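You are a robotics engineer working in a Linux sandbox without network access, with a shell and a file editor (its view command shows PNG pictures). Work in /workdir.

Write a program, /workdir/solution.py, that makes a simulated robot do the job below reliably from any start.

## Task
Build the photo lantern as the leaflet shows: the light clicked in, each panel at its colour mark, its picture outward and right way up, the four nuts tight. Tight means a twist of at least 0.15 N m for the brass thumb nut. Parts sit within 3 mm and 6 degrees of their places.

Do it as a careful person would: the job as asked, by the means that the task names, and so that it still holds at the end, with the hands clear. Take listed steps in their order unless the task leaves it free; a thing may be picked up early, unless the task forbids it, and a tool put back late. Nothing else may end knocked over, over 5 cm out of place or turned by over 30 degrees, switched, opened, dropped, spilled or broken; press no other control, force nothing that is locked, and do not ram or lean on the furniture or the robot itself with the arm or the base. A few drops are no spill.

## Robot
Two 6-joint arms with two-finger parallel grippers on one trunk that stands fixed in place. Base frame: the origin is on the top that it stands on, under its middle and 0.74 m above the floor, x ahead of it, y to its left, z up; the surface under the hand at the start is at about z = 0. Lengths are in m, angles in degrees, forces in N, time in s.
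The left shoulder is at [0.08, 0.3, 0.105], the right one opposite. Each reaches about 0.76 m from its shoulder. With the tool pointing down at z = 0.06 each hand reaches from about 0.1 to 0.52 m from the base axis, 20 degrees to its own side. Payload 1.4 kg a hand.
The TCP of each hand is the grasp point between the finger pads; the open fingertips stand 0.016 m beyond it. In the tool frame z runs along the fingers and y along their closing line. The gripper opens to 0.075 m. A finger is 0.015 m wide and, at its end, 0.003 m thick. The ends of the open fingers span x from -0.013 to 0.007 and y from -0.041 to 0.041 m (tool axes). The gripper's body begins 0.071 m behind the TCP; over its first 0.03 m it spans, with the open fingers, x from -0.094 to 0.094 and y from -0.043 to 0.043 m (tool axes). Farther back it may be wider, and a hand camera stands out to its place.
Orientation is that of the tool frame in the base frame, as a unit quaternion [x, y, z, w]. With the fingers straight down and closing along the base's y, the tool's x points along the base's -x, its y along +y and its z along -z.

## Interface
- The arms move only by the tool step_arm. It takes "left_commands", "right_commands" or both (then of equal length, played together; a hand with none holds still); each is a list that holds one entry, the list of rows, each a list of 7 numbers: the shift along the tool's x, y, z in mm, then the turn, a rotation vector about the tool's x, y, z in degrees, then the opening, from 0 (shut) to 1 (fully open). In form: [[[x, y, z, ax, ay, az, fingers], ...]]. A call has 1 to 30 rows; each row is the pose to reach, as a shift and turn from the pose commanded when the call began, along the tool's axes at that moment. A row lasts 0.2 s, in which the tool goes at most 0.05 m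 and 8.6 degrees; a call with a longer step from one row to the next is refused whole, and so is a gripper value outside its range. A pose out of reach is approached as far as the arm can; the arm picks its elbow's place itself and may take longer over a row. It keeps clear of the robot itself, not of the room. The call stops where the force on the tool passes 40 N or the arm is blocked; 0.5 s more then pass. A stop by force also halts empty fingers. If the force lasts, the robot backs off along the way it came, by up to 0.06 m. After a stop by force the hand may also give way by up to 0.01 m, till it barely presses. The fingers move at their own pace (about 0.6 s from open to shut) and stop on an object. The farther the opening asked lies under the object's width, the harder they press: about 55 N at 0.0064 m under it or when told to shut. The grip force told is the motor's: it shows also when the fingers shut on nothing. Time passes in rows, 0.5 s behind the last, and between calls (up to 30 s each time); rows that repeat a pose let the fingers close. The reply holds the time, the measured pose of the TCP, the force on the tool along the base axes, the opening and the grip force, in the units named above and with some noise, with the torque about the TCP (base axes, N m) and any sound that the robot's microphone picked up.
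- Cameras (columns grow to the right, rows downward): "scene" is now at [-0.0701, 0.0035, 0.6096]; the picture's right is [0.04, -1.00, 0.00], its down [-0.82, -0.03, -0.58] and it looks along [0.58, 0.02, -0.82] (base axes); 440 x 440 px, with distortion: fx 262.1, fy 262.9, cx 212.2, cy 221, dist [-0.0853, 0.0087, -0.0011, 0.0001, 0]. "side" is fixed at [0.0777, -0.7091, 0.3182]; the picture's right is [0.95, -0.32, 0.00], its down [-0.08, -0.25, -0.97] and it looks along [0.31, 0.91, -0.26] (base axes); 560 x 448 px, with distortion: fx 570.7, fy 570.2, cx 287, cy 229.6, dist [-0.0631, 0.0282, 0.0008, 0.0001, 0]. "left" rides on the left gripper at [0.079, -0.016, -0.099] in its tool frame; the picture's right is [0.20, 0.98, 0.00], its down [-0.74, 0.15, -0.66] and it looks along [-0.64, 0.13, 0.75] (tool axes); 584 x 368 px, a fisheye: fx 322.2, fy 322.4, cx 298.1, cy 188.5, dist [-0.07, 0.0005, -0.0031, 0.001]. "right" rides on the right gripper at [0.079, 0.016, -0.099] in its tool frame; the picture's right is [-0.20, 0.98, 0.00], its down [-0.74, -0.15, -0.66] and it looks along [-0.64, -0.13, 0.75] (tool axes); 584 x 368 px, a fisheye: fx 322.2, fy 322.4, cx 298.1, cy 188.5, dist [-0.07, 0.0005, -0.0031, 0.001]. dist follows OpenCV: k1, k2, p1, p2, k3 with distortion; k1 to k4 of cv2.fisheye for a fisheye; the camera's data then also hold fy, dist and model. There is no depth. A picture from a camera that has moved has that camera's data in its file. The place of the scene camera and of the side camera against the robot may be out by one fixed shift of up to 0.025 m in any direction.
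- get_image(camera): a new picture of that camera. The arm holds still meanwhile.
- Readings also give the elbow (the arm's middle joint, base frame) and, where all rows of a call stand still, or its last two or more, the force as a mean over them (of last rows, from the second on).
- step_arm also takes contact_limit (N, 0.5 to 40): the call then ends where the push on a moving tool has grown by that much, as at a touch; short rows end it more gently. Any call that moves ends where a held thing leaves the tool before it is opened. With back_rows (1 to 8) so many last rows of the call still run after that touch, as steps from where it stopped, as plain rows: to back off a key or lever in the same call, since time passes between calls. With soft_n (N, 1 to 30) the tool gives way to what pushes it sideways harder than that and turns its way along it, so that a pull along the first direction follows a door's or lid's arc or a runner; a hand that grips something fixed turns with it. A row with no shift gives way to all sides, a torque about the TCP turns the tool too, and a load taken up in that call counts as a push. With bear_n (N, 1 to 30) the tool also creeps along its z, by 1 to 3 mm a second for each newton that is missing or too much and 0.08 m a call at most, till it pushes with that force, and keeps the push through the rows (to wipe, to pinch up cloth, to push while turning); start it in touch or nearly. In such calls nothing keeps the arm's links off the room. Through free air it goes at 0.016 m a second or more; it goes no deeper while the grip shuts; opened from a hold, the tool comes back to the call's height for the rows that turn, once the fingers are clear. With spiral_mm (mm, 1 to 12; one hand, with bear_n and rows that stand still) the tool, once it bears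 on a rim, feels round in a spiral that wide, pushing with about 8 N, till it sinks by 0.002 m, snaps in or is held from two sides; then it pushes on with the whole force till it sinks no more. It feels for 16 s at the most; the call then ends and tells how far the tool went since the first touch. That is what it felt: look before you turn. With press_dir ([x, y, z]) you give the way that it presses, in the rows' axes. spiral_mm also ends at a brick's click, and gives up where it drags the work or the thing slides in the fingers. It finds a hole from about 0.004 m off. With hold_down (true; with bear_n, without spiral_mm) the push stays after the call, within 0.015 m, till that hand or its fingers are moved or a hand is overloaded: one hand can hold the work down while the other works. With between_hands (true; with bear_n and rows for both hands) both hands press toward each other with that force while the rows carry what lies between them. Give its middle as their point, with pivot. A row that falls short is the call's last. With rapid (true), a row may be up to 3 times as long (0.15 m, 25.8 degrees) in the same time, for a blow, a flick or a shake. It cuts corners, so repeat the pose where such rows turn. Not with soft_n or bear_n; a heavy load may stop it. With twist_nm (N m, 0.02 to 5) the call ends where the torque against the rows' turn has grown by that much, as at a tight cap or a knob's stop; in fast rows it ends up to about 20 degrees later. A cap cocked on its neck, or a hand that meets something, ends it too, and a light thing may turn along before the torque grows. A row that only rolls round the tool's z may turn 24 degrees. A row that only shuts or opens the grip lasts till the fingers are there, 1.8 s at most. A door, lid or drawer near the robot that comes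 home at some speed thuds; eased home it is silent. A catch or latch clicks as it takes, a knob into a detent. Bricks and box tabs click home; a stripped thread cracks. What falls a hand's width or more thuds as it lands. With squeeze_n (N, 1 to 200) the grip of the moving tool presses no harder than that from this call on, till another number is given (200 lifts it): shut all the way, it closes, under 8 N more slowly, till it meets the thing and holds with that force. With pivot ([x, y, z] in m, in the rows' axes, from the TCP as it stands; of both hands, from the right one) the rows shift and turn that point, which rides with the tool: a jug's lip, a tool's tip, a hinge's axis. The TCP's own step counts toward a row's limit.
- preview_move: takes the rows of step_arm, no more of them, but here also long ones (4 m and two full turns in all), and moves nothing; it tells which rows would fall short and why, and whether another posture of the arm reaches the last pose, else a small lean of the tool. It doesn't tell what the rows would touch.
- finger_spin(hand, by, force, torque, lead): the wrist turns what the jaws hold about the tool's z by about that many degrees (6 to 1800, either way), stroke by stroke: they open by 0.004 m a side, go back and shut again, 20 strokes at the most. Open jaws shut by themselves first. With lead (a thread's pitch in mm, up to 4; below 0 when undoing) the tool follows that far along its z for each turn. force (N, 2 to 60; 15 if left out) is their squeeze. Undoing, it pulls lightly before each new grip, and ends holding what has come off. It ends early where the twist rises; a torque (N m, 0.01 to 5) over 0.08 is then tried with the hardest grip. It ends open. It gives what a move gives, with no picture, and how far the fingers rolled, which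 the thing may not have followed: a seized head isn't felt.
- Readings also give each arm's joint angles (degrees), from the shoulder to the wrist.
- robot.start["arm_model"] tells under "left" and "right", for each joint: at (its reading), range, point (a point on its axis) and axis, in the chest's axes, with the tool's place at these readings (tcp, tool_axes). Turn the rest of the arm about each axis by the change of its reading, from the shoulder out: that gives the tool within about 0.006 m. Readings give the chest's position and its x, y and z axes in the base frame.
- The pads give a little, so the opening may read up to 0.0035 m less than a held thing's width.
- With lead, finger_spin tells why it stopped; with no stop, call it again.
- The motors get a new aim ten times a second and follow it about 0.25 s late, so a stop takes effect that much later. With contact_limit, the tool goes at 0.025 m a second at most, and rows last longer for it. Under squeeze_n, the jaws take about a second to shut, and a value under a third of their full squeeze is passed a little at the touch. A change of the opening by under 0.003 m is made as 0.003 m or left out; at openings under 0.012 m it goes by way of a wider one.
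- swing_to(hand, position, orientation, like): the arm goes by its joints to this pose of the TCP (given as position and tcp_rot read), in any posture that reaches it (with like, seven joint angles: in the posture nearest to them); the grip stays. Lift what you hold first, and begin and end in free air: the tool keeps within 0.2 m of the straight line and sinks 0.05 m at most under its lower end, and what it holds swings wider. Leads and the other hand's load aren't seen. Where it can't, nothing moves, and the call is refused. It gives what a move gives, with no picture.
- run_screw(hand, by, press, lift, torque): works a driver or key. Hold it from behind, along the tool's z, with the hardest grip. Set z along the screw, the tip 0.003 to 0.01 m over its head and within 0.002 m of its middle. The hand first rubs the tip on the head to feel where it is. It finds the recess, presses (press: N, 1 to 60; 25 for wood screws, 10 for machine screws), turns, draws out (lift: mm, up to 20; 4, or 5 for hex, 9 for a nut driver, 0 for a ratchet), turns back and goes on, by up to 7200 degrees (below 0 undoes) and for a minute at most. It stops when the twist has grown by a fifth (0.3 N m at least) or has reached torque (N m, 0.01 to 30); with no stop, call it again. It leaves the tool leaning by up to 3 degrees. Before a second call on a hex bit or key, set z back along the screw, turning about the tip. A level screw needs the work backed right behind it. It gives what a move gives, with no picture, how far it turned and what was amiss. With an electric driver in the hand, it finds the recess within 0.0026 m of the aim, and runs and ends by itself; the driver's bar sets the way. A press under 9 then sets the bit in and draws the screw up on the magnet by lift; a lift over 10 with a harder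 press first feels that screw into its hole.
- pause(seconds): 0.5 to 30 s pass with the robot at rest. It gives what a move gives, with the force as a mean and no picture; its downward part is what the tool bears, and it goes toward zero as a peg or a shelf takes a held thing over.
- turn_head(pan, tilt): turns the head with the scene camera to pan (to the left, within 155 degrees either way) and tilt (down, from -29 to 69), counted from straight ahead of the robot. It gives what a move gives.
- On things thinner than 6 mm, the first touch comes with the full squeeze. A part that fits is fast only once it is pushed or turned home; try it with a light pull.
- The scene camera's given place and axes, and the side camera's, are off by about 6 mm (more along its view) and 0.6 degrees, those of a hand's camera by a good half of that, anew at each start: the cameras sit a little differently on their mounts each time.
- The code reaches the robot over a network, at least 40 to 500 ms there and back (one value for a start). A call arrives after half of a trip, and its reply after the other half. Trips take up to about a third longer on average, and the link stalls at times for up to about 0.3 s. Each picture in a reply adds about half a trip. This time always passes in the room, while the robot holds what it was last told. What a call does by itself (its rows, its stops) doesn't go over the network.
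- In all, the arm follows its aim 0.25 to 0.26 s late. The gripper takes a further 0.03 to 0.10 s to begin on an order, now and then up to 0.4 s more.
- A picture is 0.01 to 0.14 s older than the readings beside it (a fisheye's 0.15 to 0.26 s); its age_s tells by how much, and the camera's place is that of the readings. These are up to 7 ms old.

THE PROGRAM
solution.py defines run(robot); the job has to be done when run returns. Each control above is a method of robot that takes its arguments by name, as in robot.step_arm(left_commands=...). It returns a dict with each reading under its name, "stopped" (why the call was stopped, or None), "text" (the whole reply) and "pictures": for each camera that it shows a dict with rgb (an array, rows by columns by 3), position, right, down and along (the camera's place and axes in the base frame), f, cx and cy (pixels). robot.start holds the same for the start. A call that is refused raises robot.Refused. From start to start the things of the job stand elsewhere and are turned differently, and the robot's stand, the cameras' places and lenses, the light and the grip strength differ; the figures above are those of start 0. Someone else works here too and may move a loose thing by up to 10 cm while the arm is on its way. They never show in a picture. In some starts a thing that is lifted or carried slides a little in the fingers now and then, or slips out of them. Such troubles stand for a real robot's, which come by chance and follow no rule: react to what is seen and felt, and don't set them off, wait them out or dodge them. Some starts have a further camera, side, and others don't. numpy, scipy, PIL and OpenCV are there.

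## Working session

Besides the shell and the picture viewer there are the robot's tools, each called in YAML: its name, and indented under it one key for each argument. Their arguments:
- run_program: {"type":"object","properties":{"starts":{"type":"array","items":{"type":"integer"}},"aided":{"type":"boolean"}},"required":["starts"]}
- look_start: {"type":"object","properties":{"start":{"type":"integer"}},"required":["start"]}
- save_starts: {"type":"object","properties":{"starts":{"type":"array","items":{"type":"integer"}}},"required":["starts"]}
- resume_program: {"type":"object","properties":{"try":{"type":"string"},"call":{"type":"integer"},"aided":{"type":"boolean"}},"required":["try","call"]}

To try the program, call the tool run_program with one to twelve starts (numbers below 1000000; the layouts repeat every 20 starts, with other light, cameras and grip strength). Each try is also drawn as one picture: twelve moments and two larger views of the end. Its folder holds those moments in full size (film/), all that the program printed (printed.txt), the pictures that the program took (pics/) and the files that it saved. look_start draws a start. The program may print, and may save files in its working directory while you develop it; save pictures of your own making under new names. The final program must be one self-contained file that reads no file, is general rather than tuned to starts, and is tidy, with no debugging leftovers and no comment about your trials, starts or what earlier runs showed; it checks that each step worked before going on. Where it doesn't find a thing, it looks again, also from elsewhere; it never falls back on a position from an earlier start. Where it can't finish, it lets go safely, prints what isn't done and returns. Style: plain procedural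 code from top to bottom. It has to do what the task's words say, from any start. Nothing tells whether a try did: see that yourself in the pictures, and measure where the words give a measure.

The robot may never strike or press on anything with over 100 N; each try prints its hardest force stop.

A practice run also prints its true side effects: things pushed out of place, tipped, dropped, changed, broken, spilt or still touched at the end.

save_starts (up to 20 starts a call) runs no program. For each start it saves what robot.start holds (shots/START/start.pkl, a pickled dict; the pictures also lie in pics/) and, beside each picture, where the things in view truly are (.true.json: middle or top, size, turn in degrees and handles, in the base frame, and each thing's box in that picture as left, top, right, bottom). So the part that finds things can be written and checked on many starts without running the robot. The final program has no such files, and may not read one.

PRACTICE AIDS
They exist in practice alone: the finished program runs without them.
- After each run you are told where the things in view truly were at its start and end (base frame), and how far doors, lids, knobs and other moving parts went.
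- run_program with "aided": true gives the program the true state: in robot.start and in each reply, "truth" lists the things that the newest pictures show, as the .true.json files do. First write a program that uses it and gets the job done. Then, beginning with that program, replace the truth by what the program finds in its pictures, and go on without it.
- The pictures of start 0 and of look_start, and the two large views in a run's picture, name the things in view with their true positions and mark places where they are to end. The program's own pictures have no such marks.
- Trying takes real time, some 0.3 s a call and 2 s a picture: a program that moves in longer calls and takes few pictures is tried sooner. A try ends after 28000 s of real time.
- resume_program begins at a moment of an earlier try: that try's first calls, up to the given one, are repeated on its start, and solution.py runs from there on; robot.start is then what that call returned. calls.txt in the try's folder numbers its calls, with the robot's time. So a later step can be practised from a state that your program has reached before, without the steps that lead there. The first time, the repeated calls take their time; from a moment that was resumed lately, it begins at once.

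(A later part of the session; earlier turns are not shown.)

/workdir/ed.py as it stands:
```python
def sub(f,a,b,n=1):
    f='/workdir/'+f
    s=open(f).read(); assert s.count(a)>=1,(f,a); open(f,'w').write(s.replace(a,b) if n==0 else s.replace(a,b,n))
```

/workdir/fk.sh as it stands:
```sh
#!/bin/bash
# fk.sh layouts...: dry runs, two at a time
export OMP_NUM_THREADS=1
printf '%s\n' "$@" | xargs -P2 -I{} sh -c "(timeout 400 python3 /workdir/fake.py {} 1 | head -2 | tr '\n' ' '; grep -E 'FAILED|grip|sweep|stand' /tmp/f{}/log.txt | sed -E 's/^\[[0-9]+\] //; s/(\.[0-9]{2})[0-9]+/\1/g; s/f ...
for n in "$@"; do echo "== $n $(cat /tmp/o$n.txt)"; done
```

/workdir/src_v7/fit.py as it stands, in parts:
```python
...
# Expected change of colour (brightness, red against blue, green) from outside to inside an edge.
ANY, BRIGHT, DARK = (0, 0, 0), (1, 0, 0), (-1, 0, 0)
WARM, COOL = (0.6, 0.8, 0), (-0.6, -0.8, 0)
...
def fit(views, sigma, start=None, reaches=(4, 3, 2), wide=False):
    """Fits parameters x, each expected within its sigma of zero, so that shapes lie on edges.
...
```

```bash
cd /workdir && python3 - <<'E'
from ed import sub
sub('src/fit.py','ANY, BRIGHT, DARK = (0, 0, 0), (1, 0, 0), (-1, 0, 0)','ANY, DARK = (0, 0, 0), (-1, 0, 0)')
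E
python3 build.py; ./mk.sh; time ./fk.sh 0 5; cat src/head.py src/job.py src/right.py
```

```text
unused ['run'] twice []
2849 lines; long: []
== 0 The lantern is built. time 1097 calls 713 light 1.0 left |post 1 1.0 left |post 2 1.0 left |post 0 1.0 left |post 3 1.0 left |panel 0 1.0 right |stand 1.0 [ -30. -125. 10. 0. 0. 130.14]|panel 2 1.0 right |stand 1.0 [ -30. -125. 10. 0. 0. -49.86]|panel 1 1.0 left |panel 3 1.0 right |roof 1.0 left |nut 0 1.0 right |sweep right 42. 114.69..-15.31|nut 1 1.0 right |sweep right 24. 106.86..-23.14|nut 2 1.0 right |sweep right 24. 123.69..-6.31|nut 3 1.0 right |sweep right 24. 126.33..-23.67|
== 5 The lantern is built. time 1131 calls 722 light 1.0 right |post 1 1.0 left |post 2 1.0 left |post 0 1.0 left |post 3 1.0 left |panel 0 1.0 right |stand 1.0 [ -30. -125. 10. 0. 0. 166.67]|panel 2 1.0 right |stand 1.0 [ -30. -125. 10. 0. 0. -13.33]|panel 1 1.0 left |panel 3 1.0 right |roof 1.0 right |nut 0 1.0 right |sweep right 30. 119.41..-10.59|nut 1 1.0 right |sweep right 24. 121.72..-28.28|nut 2 1.0 right |sweep right 24. 139.57..-10.43|nut 3 1.0 right |sweep right 24. 132.97..-17.03|
import re
from contextlib import suppress
from functools import cache
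from itertools import product

import numpy as np
import cv2
from scipy.optimize import linear_sum_assignment
from scipy.spatial import ConvexHull
from scipy.spatial.transform import Rotation
# ---------------------------------------------------------------- the job

def regroup(name):
    """After a failure: a part that has left the fingers may be at either end of its way, or else anywhere."""
    if not holder(name):
        return
    try:
        check_hold(name)
        loosen(name, doubt_of(name, SLIDE / 3))
    except Failed:
        log("LOST", name)  #DBG
        spot, thing = place_of(name)[:2, 3], things[name]
        ends = [T for T in (thing["start"], thing.get("goal")) if T is not None and np.hypot(*(spot - T[:2, 3])) < 15]
        if ends:
            put_loose(name, pose((*spot, ends[0][2, 3]), ends[0]))
        else:
            del things[name]


def place(name, goal, fit, again):
    """Fits a part at its goal, unless it is there already, and checks it."""
    def done():
        seen = sits(name, goal, 3.5 if name in NUTS else 2.0)
        return link["snapped"] if name == "light" else seen

    if not done():
        if not again and name not in loose:
            link["before"] = (survey(name)[0], place_of(name))
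        elif not holder(name):
            locate(name, again)
        fit(name, goal)
        if not done():
            raise Failed("the %s doesn't sit in its place" % name)
    if name in loose:
        loose.remove(name)


def insist(name, goal, fit):
    """Does a step, and tries again after a failure."""
    tried.clear()
    for attempt in range(6):
        try:
            place(name, goal, fit, attempt > 0)
            return tighten(name, goal[:2, 3]) if name in NUTS else None
        except Failed:
            import sys; log("FAILED", sys.exc_info()[1])  #DBG
            regroup(name)
            if attempt == 5:
                raise


def leaflet(panels):
    """The steps in their order: the words for each, its part, the part's goal on the base, and how it is done."""
    steps = [("the light", "light", pose((0, 0, LIGHT_SEAT)), fit_light)]
    for n, (k, rod) in enumerate(((1, 3), (2, 0), (0, 2), (3, 1))):
        steps.append(("post %d" % (n + 1), POSTS[k], pose((*RODS[rod], FLOOR)), fit_post))
    for colour in ("blue", "green", "yellow", "red"):
        goal = pose(R=turn(SIDES[colour])) @ pose((45, 0, BASE_TOP))
        steps.append(("the %s panel" % colour, panels.get(colour), goal, fit_panel))
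    steps.append(("the roof", "roof", pose((0, 0, POST_TOP)), fit_roof))
    for n, rod in enumerate(RODS[[0, 3, 1, 2]]):
        steps.append(("nut %d" % (n + 1), NUTS[n], pose((*rod, ROOF_TOP + 3)), set_nut))
    return steps


def stand_down():
    """Sets down what is still held, opens the fingers and parks both arms, as far as that can be done."""
    for hand in HANDS:
        for name in load_of(hand):
            spots = free_spots(name, hand) + free_spots(name, other(hand))
            for goal in [*(resting(name, place_of(name)[:3, :3], spot) for spot in spots), things[name]["start"]]:
                with suppress(Failed):
                    touch_down(name, goal)
                    break
            with suppress(Failed):
                let_go(name, np.full(6, 5.0), 60, 14)
    for hand in HANDS:
        with suppress(Failed):
            set_jaws(hand, max(arms[hand]["jaws"], arms[hand]["gap"] + 10))
            rest(hand)


def run(robot):
    steps = leaflet({})
    try:
        find_kit(robot)
        checkpoint("kit")  #DBG
        loose.extend(["light", "roof", *NUTS])
        steps = leaflet(read_panels())
        steps = dev_steps(steps)  #DBG
        while steps:
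            insist(*steps[0][1:])
            checkpoint(steps[0][1].replace(" ", ""))  #DBG
            steps.pop(0)
        print("The lantern is built.")
    except Exception as trouble:
        import traceback; log(traceback.format_exc())  #DBG
        print("Stopped: %s. Not done: %s." % (trouble, ", ".join(step[0] for step in steps)))
        log("GAVE UP", trouble)  #DBG
    if "base" in things:
        stand_down()


# ---------------------------------------------------------------- bringing a fallen post or panel the right way up

def middle_of(name):
    return pose(things[name]["shape"]["centre"])


def flips_of(name):
    """The four ways in which a post or a panel fills the same outline."""
    return [middle_of(name) @ pose(R=rot(half_turn)) @ inv(middle_of(name)) for half_turn in 180 * np.eye(4, 3)]


def note_flipped(name, flip):
    X = in_holder(name) @ flip
    put(name, X, along_axes(X, SLIDE / 7), holder(name), middle=carry(inv(X), PAD))


def edge_grips(name, edges, depth, tip=0.0):
    """Grips so deep over these edges of a panel (0 is its top, 2 its foot), with the fingers tipped off its plane."""
    return [middle_of(name) @ pose(R=rot((90 * k, 0, 0))) @ pose((0, along, (PANEL_HEIGHT / 2, 38.4)[k % 2] - depth))
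            @ pose(R=facing(yaw, lean) @ rot((tip, 0, 0))) @ pose(-PAD)
            for lean in (0, 25, -25, 50, -50) for along in (0, 24, -24) for k in edges for yaw in (90, -90)
            if along * lean * yaw <= 0]


def cross_grips(name, places, shorts=(0,), roll=0.0):
    """Grips across a post, so far from its middle and so far short of its axis, rolled off its faces."""
    return [middle_of(name) @ pose((0, 0, along), facing(side + roll, lean, spin)) @ pose(-PAD - (0, 0, short))
            for short in shorts for along in places for lean in (90, 70, 110, 50, 130, 25, 155)
            for side in range(0, 360, 90) for spin in (0, 180) if along * (lean - 90) < 600]


def pick_fallen(name):
    """Takes a post across, or a panel by an edge that stands free; it swings square to the fingers as it is lifted."""
    start = place_of(name)
    if name in POSTS:
        grips = [G for roll in (0, 20, -20, 40, -40) for G in cross_grips(name, (-28, 28, -12, 12), (0, 4, 8), roll)
                 if (start @ G)[2, 2] < -0.7]
    else:
        grips = [G for tip in (0, 15, -15, 30, -30, 45, -45) for G in edge_grips(name, range(4), 9, tip)
                 if (start @ G)[2, 2] < -0.45 and (start @ G)[2, 1] * tip >= 0]
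    options = [(hand, G, lifted(start, 30)) for G in grips for hand in nearest_hands(start[:3, 3])]
    hand, G, _ = choose_grip(name, options, 20, GROUND, 0.45)
    pick(hand, name, G)


def meeting_point(height):
    return carry(from_robot(), (280, 0, height))


def likeness(name, pic, T, blockers):
    """How much the face of a panel at T in a camera looks as it did in its stand, up to 1."""
    uv, shown = face_in(pic, T, blockers)
    pattern = pattern_of(pic, uv)
    return max([0.0] + [np.corrcoef(pattern[shown & known], before[shown & known])[0, 1]
                        for before, known in faces[name] if (shown & known).sum() > 300])


def orient(name):
    """Shows the held panel's faces to the other hand's camera, and learns where its picture's top is."""
    hand, spot, flips = holder(name), meeting_point(190), flips_of(name)
    scores = np.zeros(len(flips))
    for lean, spin in product((80, 65), (90, -90)):
        rest(other(hand))
        travel(hand, pose(spot, facing(bearing(hand, spot), lean, spin)) @ pose((0, 0, -40)))
        go_and_watch(other(hand), (place_of(name) @ middle_of(name))[:3, 3], [name])
        measure_held(name)
        pic, parts = look(other(hand)), blockers_for(other(hand))
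        T, blockers = parts[name][1], all_but(parts, name)
        scores = np.maximum(scores, [likeness(name, pic, T @ flip, blockers) for flip in flips])
        log("orient", scores)  #DBG
        if scores.max() > max(0.5, np.sort(scores)[-2] + 0.15):
            return note_flipped(name, flips[scores.argmax()])
    raise Failed("the picture on the %s wasn't recognised" % name)


def hand_over(name, choices):
    """Passes the held part to the other hand, by the best of the choices (ease, grip, goal); False if it can't."""
    giver, spot, kind = holder(name), meeting_point(250), KINDS[kind_of(name)]
    taker, around = other(giver), fixtures()
    gap, back = kind["width"] + kind["spare"], pose((0, 0, -kind["rise"] - 3))
    poses = np.array([pose(spot, R) for R in Rotation.random(2500, random_state=0).as_matrix()]) @ inv(middle_of(name))
    ahead = {hand: facing(bearing(hand, spot), 60)[:, 2] for hand in HANDS}
    best = (0.4, None)
    for most, G, goal in choices:
        comfort = np.minimum((poses @ G)[:, :3, 2] @ ahead[taker], holding(name, poses)[:, :3, 2] @ ahead[giver])
        for T in poses[np.argsort(-comfort)[:25]]:
            held, score = holding(name, T), most
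            if score > best[0]:
                score = min(score, ease_at(giver, [held, held @ back], gap, around, (), best[0]))
            if score > best[0]:
                both = {**around, **dict(enumerate(arm_parts(giver, reach(giver, held)[0], gap)))}
                score = min(score, ease_at(taker, [T @ G, T @ G @ back], gap, both, (), best[0]))
            if score > best[0]:
                best = (score, (G, T, goal))
    log("hand over", giver, best[0], best[1] and (six(best[1][1]), best[1][0][:3, 3]))  #DBG
    if best[1] is None:
        return False
    G, T, goal = best[1]
    rest(taker)
    travel(giver, holding(name, T))
    check_hold(name)
    observe(HANDS, name, doubt=doubt_of(name, SLIDE))
    pick(taker, name, G)
    things[name].update(goal=goal, fallen=goal is None)
    return True


def right_up(name, options, fall, close):
    """Picks a fallen part up, and passes it from hand to hand until it is held as one of the options has it."""
    kind = KINDS[kind_of(name)]
    if not holder(name):
        pick_fallen(name)
    if name in PANELS:
        orient(name)
    for _ in range(4):
        if name in POSTS and carry(inv(in_holder(name)), PAD)[2] > POST_HEIGHT / 2:
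            note_flipped(name, flips_of(name)[0])
        room = (kind["width"] + 12, fixtures(), close, 0.25)
        eases = [(ease_at(hand, [lifted(goal @ G, z) for z in (0, fall / 2, fall)], *room), G, goal)
                 for hand, G, goal in options if hand != holder(name)]
        if hand_over(name, [(0.25 + 0.75 * ease, G, goal) for ease, G, goal in eases if ease > 0.25]):
            return
        between = cross_grips(name, (34,)) if name in POSTS else edge_grips(name, (2, 1, 3), 14)
        if not hand_over(name, [(1, G, None) for G in between]):
            break
    raise Failed("the %s couldn't be turned the right way up" % name)


real	1m7.514s
user	2m6.849s
sys	0m0.867s
```

```bash
cd /workdir && cat src/hold.py
```

```text
# ---------------------------------------------------------------- picking up and fitting in

PAD = np.array([-2.0, 0.0, 7.5])
# Heights over an opening: to carry a part there, and to line it up.
CARRY, HOVER = 22.0, 3.5
# How far a part may have slid in the fingers, along the tool's axes, and the base in its frame.
SLIDE = np.array([7.0, 0.3, 7.0, 0.5, 7.0, 0.5])
BASE_PLAY = np.array([0.5, 0.5, 0.03, 0.03, 0.03, 0.4])
GROUND = ("board", "room")
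# Bearings of a hand's fingers against that of its arm, the best first.
ASIDE = np.array([0, 20, -20, 40, -40, 60, -60, 80, -80, 100, -100])
# The hands and poses with which the part now in work was gripped; a new attempt prefers others.
tried = []


def grip(point, yaw, lean):
    """The tool's pose, in a part's frame, with its pads at point."""
    return pose(point, facing(yaw, lean)) @ pose(-PAD)


def short_of(name, G, distance):
    """The tool's pose so far short of a grip: above it, or straight back from a fallen part."""
    T = place_of(name) @ G
    return T @ pose((0, 0, -distance)) if things[name].get("fallen") else lifted(T, distance)


def askew(name, G):
    """The room that a part with flat faces needs between fingers that don't lie square to them."""
    return 10 * KINDS[kind_of(name)]["flat"] * np.sqrt(max(1 - np.max(G[:3, 1] ** 2), 0))


def ease_at(hand, stops, gap, around, close, least):
    """How easily a hand takes some poses: 1 with ample reach and room. It gives up once that is under least."""
    score, joints = 1.0, []
    for T in stops:
        q, margin = reach(hand, T)
        joints.append(q)
        score = min(score, margin / 5)
        if score <= least:
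            return score
    for q in joints:
        score = min(score, clearance(hand, q, gap, around, close, False) / 9)
        if score <= least:
            break
    return score


def clear_of_robot(hand, name, G):
    """Whether the robot lets a hand come to a grip, give or take a little; it is asked for things close to it."""
    kind = KINDS[kind_of(name)]
    if holder(name) or (inv(from_robot()) @ place_of(name))[0, 3] > 240:
        return True
    for each in HANDS:
        rest(each, 40)
    stops = [reach(hand, pose((x, y, 0)) @ short_of(name, G, rise))[0]
             for rise in (kind["rise"], 0) for x, y in ring(0, 0, 6, 4)]
    way = np.linspace(arms[hand]["aim"], stops[0], 22)
    aims = np.clip([*way, *stops], *arms[hand]["limits"].T)
    return max(falls_short(hand, aims, kind["width"] + kind["spare"]), default=0) < len(way)


def choose_grip(name, options, fall, close, least=0.25):
    """The first of the options (hand, grip, goal) with reach, room and a view at both ends, or else the best."""
    start, around, kind = place_of(name), fixtures(), KINDS[kind_of(name)]
    best, at_start = (least, None), {}
    for hand, G, goal in options:
        room = (kind["width"] + min(kind["spare"], 12) + askew(name, G), around, (name, *close), best[0])
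        key = (hand, G.tobytes())
        if key not in at_start:
            stops = [short_of(name, G, kind["rise"] * k) for k in (0, 1, 0.5)]
            score = ease_at(hand, stops, *room)
            if score > best[0]:
                score = min(score, 0.3 + len(in_view(hand, reach(hand, stops[1])[0], name)) / 50)
            repeats = sum(hand == used and np.abs(difference(stops[0], T)).max() < 14 for used, T in tried)
            at_start[key] = score, 0.6 ** repeats
        score, freshness = at_start[key]
        if score * freshness > best[0]:
            score = min(score, ease_at(hand, [lifted(goal @ G, fall * k) for k in (0, 1, 0.5)], *room))
        if score * freshness > best[0] and not clear_of_robot(hand, name, G):
            at_start[key] = 0, 0
        elif score * freshness > best[0]:
            best = (score * freshness, (hand, G, goal))
            if best[0] >= 1:
                break
    if best[1] is None:
        raise Failed("no way was found to hold the %s" % name)
    tried.append((best[1][0], start @ best[1][1]))
    log("grip", name, best[0], best[1][0], "fingers", (start @ best[1][1])[:3, 2], best[1][1][:3, 3])  #DBG
    return best[1]


def take_hold(hand, name, point):
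    """Notes a thing as held at its point: the pads centre it and square it to themselves."""
    kind = KINDS[kind_of(name)]
    things[name]["width"] = min(arms[hand]["gap"], kind["width"])
    if not holder(name):
        things[name]["start"] = place_of(name)
    X = inv(tool(hand)) @ place_of(name)
    across = X[1, :3]
    if name in POSTS and arms[hand]["gap"] > 25:
        squared = unit(np.sign(across) * (1, 1, 0))
    elif kind["flat"]:
        k = (np.abs(across) / kind["shape"]["points"].max(0)).argmax()
        squared = np.eye(3)[k] * np.sign(across[k])
    else:
        squared = unit(across * (1, 1, 0))
    R = X[:3, :3] @ swing(squared, across)
    log("   held at", carry(X, point), "gap", arms[hand]["gap"], np.degrees(np.cross(squared, across)))  #DBG
    T = pose(carry(X, point) * (1, 0, 1), R) @ pose(-np.array(point))
    put(name, T, along_axes(T, (1.5, 0.25, 1.5, 0.4, 1.5, 0.4 if kind["flat"] else 1.5)), hand, middle=point)


def pick(hand, name, G):
    """Grips a thing, looking at it from a little way off and again between the fingers.

    Then it is lifted, or else the other hand, which held it, lets go."""
    kind, giver = KINDS[kind_of(name)], holder(name)
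    width, rise, doubt = kind["width"], kind["rise"], doubt_of(name, kind["doubt"])
    narrow = width + kind["spare"] + askew(name, G)
    if not giver:
        rest(other(hand), 40 * (place_of(name)[1, 3] * SIDE_OF[hand] < 0))
    above = need(hand, short_of(name, G, rise), reach(hand, place_of(name) @ G)[0])
    around = obstacles(hand)
    wide = [gap for gap in (OPEN, (OPEN + narrow) / 2) if clearance(hand, above, gap, around, [name]) > 10]
    travel(hand, above, (wide + [narrow])[0])
    loosen(name, doubt)
    if not observe([hand], name, doubt=doubt * 9):
        raise Failed("the %s wasn't where it had been" % name)
    for tolerance in (2.4, 3.2, 4.0):
        glide(hand, short_of(name, G, rise), jaws=narrow)
        glide(hand, short_of(name, G, rise * 0.45), 7)
        learn_sag(hand, 0.7)
        glide(hand, place_of(name) @ G, 5)
        learn_sag(hand, 0.3)
        loosen(name, doubt / 9)
        if sight([look(hand)], name, doubt * 4) == 0:
            break
        log("   arrived", difference(place_of(name) @ G, tool(hand)))  #DBG
        if np.linalg.norm(difference(place_of(name) @ G, tool(hand))[:3]) < tolerance:
            set_jaws(hand, 0)
            if max(width - 4.5, 0.4) < arms[hand]["gap"] < (narrow - 4 if things[name].get("fallen") else width + 1.5):
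                take_hold(hand, name, carry(G, PAD))
                if giver:
                    set_jaws(giver, narrow)
                    glide(giver, tool(giver) @ pose((0, 0, -rise)), 7)
                else:
                    draw_off(hand, 28)
                return check_hold(name)
            log("   bad gap", arms[hand]["gap"])  #DBG
            set_jaws(hand, narrow)
            break
    glide(hand, short_of(name, G, rise), 8)
    raise Failed("the %s wasn't gripped" % name)


def holding(name, T):
    """The tool's pose that puts the held thing at T."""
    return T @ inv(in_holder(name))


def check_hold(name):
    gap, width = arms[holder(name)]["gap"], things[name]["width"]
    if gap < max(width - 3, width / 2):
        raise Failed("the %s left the fingers" % name)


def measure_held(name, others=()):
    """Looks with both cameras at how the held thing lies in the fingers, and at the things it is to meet."""
    hand = holder(name)
    check_hold(name)
    loosen(name, doubt_of(name, SLIDE / 7))
    if not observe((hand, other(hand)), name, *others, doubt=doubt_of(name, SLIDE)):
        raise Failed("the %s isn't seen in the fingers" % name)


def bring(name, goal, height, others, later=()):
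    """Takes the held thing to a height over its goal, and has the other hand watch it there."""
    hand = holder(name)
    if np.linalg.norm(off_goal(name, goal)[:2]) < 12:
        draw_off(hand, max(height + CARRY - off_goal(name, goal)[2], 1))
        with suppress(Failed):
            glide(hand, holding(name, lifted(goal, height + CARRY)), 7)
    else:
        travel(hand, holding(name, lifted(goal, height + CARRY)))
    check_hold(name)
    later = [*later, *(need(hand, holding(name, lifted(goal, z))) for z in (height / 2, 0))]
    go_and_watch(other(hand), goal[:3, 3] + (0, 0, height + 10), [name, *others], later)
    measure_held(name, [thing for thing in others if thing != "base"])


def ramp_to(hand, q, gain):
    """Comes down to q the same way each time, so that friction leaves the same lag, and learns that lag."""
    arm = arms[hand]
    rise = jacobian(hand, q)[2]
    ways = np.where(np.abs(rise) > 0.4, np.sign(rise), 1)
    aim = q + arm["sag"] - ways * FRICTION
    aims = [aim + ways * (0.8, 1, 1, 0.9, 0.9, 0.9) * k for k in (1, 1, 1, 0.75, 0.5, 0.25, 0, 0, 0)]
    arm["goal"] = q
    play(hand, in_rows(hand, arm["aim"], np.clip(aims, arm["limits"][:, 0] + 0.2, arm["limits"][:, 1] - 0.2)))
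    arm["sag"] += gain * np.clip(q - arm["q"], -0.8, 0.8)


def off_goal(name, T, point=(0, 0, 0)):
    return carry(place_of(name), point) - carry(T, point)


def depth_in(name, T, point=(0, 0, 0)):
    """How far a point of the held thing is down in the opening at T; 0 if it is beside it."""
    off = off_goal(name, T, point)
    log("   depth", off, arms[holder(name)]["force"])  #DBG
    return -off[2] if np.hypot(off[0], off[1]) < 4 else 0.0


def sink(name, goal, points, tolerance, depth, others=()):
    """Brings points of the held thing just over their places at goal(), and lowers it by the shoulder alone.

    The other joints stay stuck where they are, so the thing comes down where it was measured.
    Returns how far it went in."""
    hand = holder(name)
    arm = arms[hand]
    points = np.array(points, float)
    shoulder = np.eye(6)[1]
    for n in range(18):
        q = need(hand, holding(name, goal()))
        shoulder_up = shoulder / jacobian(hand, q, carry(in_holder(name), points[0]))[2, 1]
        ramp_to(hand, q + shoulder_up * (HOVER + 2 * (n < 2)), max(0.8 / (1 + 0.4 * n), 0.25))
        if n == 1:
            measure_held(name, others)
        down = tool_at(hand, arm["q"] + shoulder * (q - arm["q"])) @ in_holder(name)
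        miss = (carry(down, points) - carry(goal(), points)) @ goal()[:3, :2]
        log("   home", n, miss.ravel(), "z", off_goal(name, goal(), points[0])[2].round(1))  #DBG
        if n > 1 and (np.abs(miss) < np.array(tolerance) * (1 + n / 16)).all():
            break
    way = shoulder_up * (off_goal(name, goal(), points[0])[2] + depth)
    arm["goal"] = arm["q"] - way
    play(hand, [arm["aim"] - way * k for k in (0.2, 0.4, 0.6, 0.8, 1, 1)])
    return depth_in(name, goal(), points[0])


def wiggle(name, T, size, spin, pivot=(0, 0, 0)):
    """Circles the held thing's aim round T, so that it can fall into a hole that it stands on."""
    hand = holder(name)
    path = [arms[hand]["goal"]]
    for k in range(25):
        r, a = min(1, (k + 1) / 8, (24 - k) / 5), k * np.pi / 4
        shake = pose(r * np.multiply(size, (np.cos(a), np.sin(a), 0)), turn(r * spin * np.sin(0.7 * a)))
        path.append(need(hand, holding(name, T @ pose(pivot) @ shake @ pose(-np.array(pivot))), path[-1]))
    follow(hand, path[1:])
    loosen("base", BASE_PLAY)


def enter(name, goal, points, tolerance, depth, enough, others=()):
    """Sinks the held thing into the opening at goal(); after a miss it feels round, and later aims a little aside.

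    A soft arm that presses on a rim slides off its aim, which the next search allows for."""
    slide = np.zeros(2)
    for attempt, aside in enumerate([(0, 0), (0, 0), *ring(0, 0, 1.8, 5)]):
        if sink(name, lambda: pose((*aside, 0)) @ goal(), points, tolerance, depth, others) > enough:
            return
        centre = pose((*aside - slide, -depth)) @ goal()
        wiggle(name, centre, 2.5 + attempt / 4, 1.5)
        if depth_in(name, goal(), points[0]) > enough:
            return
        slide = np.clip(off_goal(name, centre)[:2], -3, 3)
        glide(holder(name), holding(name, lifted(goal(), 9)))
    raise Failed("the %s didn't go in" % name)


def lower(name, T):
    """Lowers a held thing, which is guided, to T; wiggles it where it hangs."""
    hand = holder(name)
    stuck = 0
    while off_goal(name, T)[2] > 1.2 + 2.5 * stuck:
        if stuck == 4:
            raise Failed("the %s stuck on its way down" % name)
        level = max(off_goal(name, T)[2] - (18 if stuck else 32), 0)
        glide(hand, holding(name, lifted(T, level - 2.5)), 7)
        if off_goal(name, T)[2] - level > (3 if level else 1.2):
            stuck += 1
            wiggle(name, lifted(T, max(off_goal(name, T)[2] - 6, -3)), 1 + stuck / 2, 1.0 + stuck)
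        log("   lower", level, difference(place_of(name), T), arms[hand]["force"], stuck)  #DBG


def press(hand, tip, force, rows=6):
    """Leans the joints' aims off their places so that a point of the tool pushes straight down with force."""
    arm = arms[hand]
    torques = np.degrees(jacobian(hand, arm["q"], tip)[2]) * -force / 1000
    aim = np.clip(arm["q"] + arm["sag"] + torques / STIFFNESS, arm["limits"][:, 0] + 0.2, arm["limits"][:, 1] - 0.2)
    arm["goal"] = arm["q"].copy()
    play(hand, in_rows(hand, arm["aim"], np.linspace(arm["aim"], aim, rows + 1)[1:]))


def ease(hand):
    """Takes the aims back to where the joints are, so that the hand pushes on nothing."""
    arm = arms[hand]
    arm["goal"] = arm["q"].copy()
    play(hand, in_rows(hand, arm["aim"], np.linspace(arm["aim"], arm["q"] + arm["sag"], 4)[1:]))


def resting(name, R, spot):
    """The pose, with the axes R, in which a part touches the ground at spot."""
    shape = KINDS[kind_of(name)]["shape"]
    return pose(spot - (*(R @ shape["centre"])[:2], (shape["points"] @ R[2]).min()), R)


def touch_down(name, goal):
    """Takes the held part to its goal on the mat, going on downward till it must have touched."""
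    hand = holder(name)
    travel(hand, holding(name, lifted(goal, 25)))
    check_hold(name)
    observe([hand], name, doubt=doubt_of(name, SLIDE))
    glide(hand, holding(name, lifted(goal, 7)), 6)
    learn_sag(hand, 1.0)
    glide(hand, holding(name, lifted(goal, -4)), 2.5)
    log("   touch down", difference(place_of(name), goal), arms[hand]["force"])  #DBG


def let_go(name, sigma, rise, spare=10.0):
    """Opens the fingers a little and draws them off upward."""
    hand = holder(name)
    ease(hand)
    put(name, place_of(name), sigma)
    loosen("base", BASE_PLAY)
    set_jaws(hand, things[name]["width"] + spare)
    draw_off(hand, rise)


def free_spots(name, hand):
    """The places on the mat, on a hand's own side and if possible near it, with the most room round them."""
    around = all_but(fixtures(), name, "board", *BOUNDS)
    size = things[name]["shape"]["radius"]
    found = []
    for xs, ys in (((-55, -25, -80), (185, 150, 220, 255, 285)), ((10, 115), (120, 290, 60, 0, 205))):
        spots = [np.array([x, y * SIDE_OF[hand], MAT_TOP]) for x in xs for y in ys]
        room = [min(65, *(distance(carry(inv(T), [spot + (0, 0, 10)]), shape) - size for shape, T in around))
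                for spot in spots]
        found += [spots[k] for k in np.argsort(-np.array(room), kind="stable") if room[k] > 12 - size / 5]
    return found[:3]


def tipping_grips(name, change):
    """Ways to take a round part and set it on a free spot with its top tipped upward by change.

    A hand leans farthest both ways when it faces well aside of its arm, so that is how the part is set down."""
    start, kind = place_of(name), KINDS[kind_of(name)]
    options = []
    for hand in nearest_hands(start[:3, 3]):
        if 25 < tilt_of(start) < 155:
            yaws = [(heading(way * start[:3, 2]), way) for way in (-1, 1)]
        else:
            yaws = [(yaw, way) for yaw in bearing(hand, start[:3, 3]) + ASIDE for way in ((-1, 1) if change else (1,))]
        for spot, (yaw, way) in product(free_spots(name, hand), yaws):
            for last in [8 + way * 44] if change > 45 else (22, 10, 32, 0, -12, 42, 54, -26):
                first, point = last - way * change, np.array([0, 0, kind["grip"]])
                R = start[:3, :3].T @ facing(yaw, first)
                for lean in (first, last):
                    up = R @ facing(0, lean)[2]
                    point += up * max(13.3 + lean / 40 - point @ up + (kind["shape"]["points"] @ up).min(), 0)
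                options += [(hand, pose(point, R) @ pose(-PAD),
                             resting(name, facing(bearing(hand, spot) + off, last) @ R.T, spot))
                            for off in (65, -65, 80, -80) + (30, -30) * (change <= 45)]
    return options


def put_down(name, goals=()):
    """Sets the held part on the mat, at a goal or else just as it is held, lets go, and looks how it lies."""
    spots = free_spots(name, holder(name))
    for goal in [*goals, *(resting(name, place_of(name)[:3, :3], spot) for spot in spots)]:
        with suppress(Failed):
            touch_down(name, goal)
            break
    else:
        raise Failed("the %s couldn't be set down" % name)
    let_go(name, (2, 2, 1, 1, 1, 1), KINDS[kind_of(name)]["rise"], 14)
    middle = carry(place_of(name), things[name]["shape"]["centre"])
    yaw = heading(place_of(name)[:3, 2 if 25 < tilt_of(goal) < 155 else 0])
    if not inspect(name, ways_to_lie(kind_of(name), *middle[:2], yaw)):
        raise Failed("the %s isn't where it was set down" % name)


def set_aside(name):
    """Tips a part upward by up to a quarter turn, or else lays it where it can be taken better."""
    tilt = tilt_of(place_of(name))
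    try:
        changes_of_tilt = [tilt - 90 * (tilt > 135) - short for short in (6, 14) if tilt > 25]
        options = [option for change in changes_of_tilt for option in tipping_grips(name, change)]
        hand, G, goal = choose_grip(name, options, 25, GROUND, 0.65)
    except Failed:
        hand, G, goal = choose_grip(name, tipping_grips(name, 0), 25, GROUND)
    things[name].pop("goal", None)
    pick(hand, name, G)
    put_down(name, [goal @ pose(R=turn(rvec(G @ in_holder(name))[2]))])


def take(name, grips_for, fall, close):
    """Picks a part up, unless it is held so already, with one of the grips (hand, grip, goal) for the way it stands.

    One that has fallen over or stands out of reach is first set aside."""
    if holder(name):
        if "goal" in things[name]:
            return
        put_down(name)
    for attempt in range(6):
        start = place_of(name)
        try:
            least = 0.7 if name in NUTS and not attempt else 0.25
            hand, G, goal = choose_grip(name, grips_for(start) if tilt_of(start) < 25 else [], fall, close, least)
        except Failed:
            set_aside(name)
            continue
        things[name]["goal"] = goal
        return pick(hand, name, G)
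    raise Failed("the %s couldn't be stood upright" % name)
```

```bash
cd /workdir && export OMP_NUM_THREADS=1; ls fall | head -50 | tr '\n' ' '; echo; (timeout 500 python3 fake3.py 13 027_start113_post2.pkl 2>&1 | tail -5) & (timeout 500 python3 fake2.py 0 nut 4 2>&1 | tail -8); wait
```

```text
022_start0_panel0.pkl 022_start0_panel1.pkl 022_start0_panel2.pkl 022_start0_panel3.pkl 022_start10_panel0.pkl 022_start10_panel1.pkl 022_start10_panel2.pkl 022_start10_panel3.pkl 022_start1_panel0.pkl 022_start1_panel1.pkl 022_start1_panel2.pkl 022_start1_panel3.pkl 022_start2_panel0.pkl 022_start2_panel1.pkl 022_start2_panel2.pkl 022_start2_panel3.pkl 022_start4_panel1.pkl 022_start4_panel2.pkl 022_start4_panel3.pkl 022_start8_panel0.pkl 022_start8_panel1.pkl 022_start8_panel2.pkl 022_start8_panel3.pkl 023_start12_post1.pkl 023_start12_post2.pkl 023_start15_post2.pkl 023_start16_post1.pkl 023_start16_post2.pkl 023_start18_post1.pkl 023_start19_post1.pkl 023_start3_post1.pkl 023_start7_post2.pkl 023_start9_post1.pkl 023_start9_post2.pkl 027_start113_post2.pkl 
027_start113_post2 [82. 44. 23.] 91 -72 OK ['1.0r'] ['right 1.0'] 7s
0 [140. 112.  20.] 52 150 FAILED no way was found to hold the nut 0 [] [] 1s
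0 [111. 100.  20.] 52 -120 OK ['0.91r', '1.0r'] [] 6s
0 [ -79. -202.   20.] 52 0 OK ['0.82r', '1.0r'] [] 3s
0 [-18. 250.  20.] 52 -30 OK ['0.35l', '1.0l', '1.0l'] [] 4s
```

```bash
cd /workdir && python3 build.py && ./fk.sh 8 12 && cp solution.py clean_029.py
```

```text
unused ['run'] twice []
2849 lines; long: []
== 8 The lantern is built. time 1104 calls 713 
== 12 The lantern is built. time 1113 calls 722 
```

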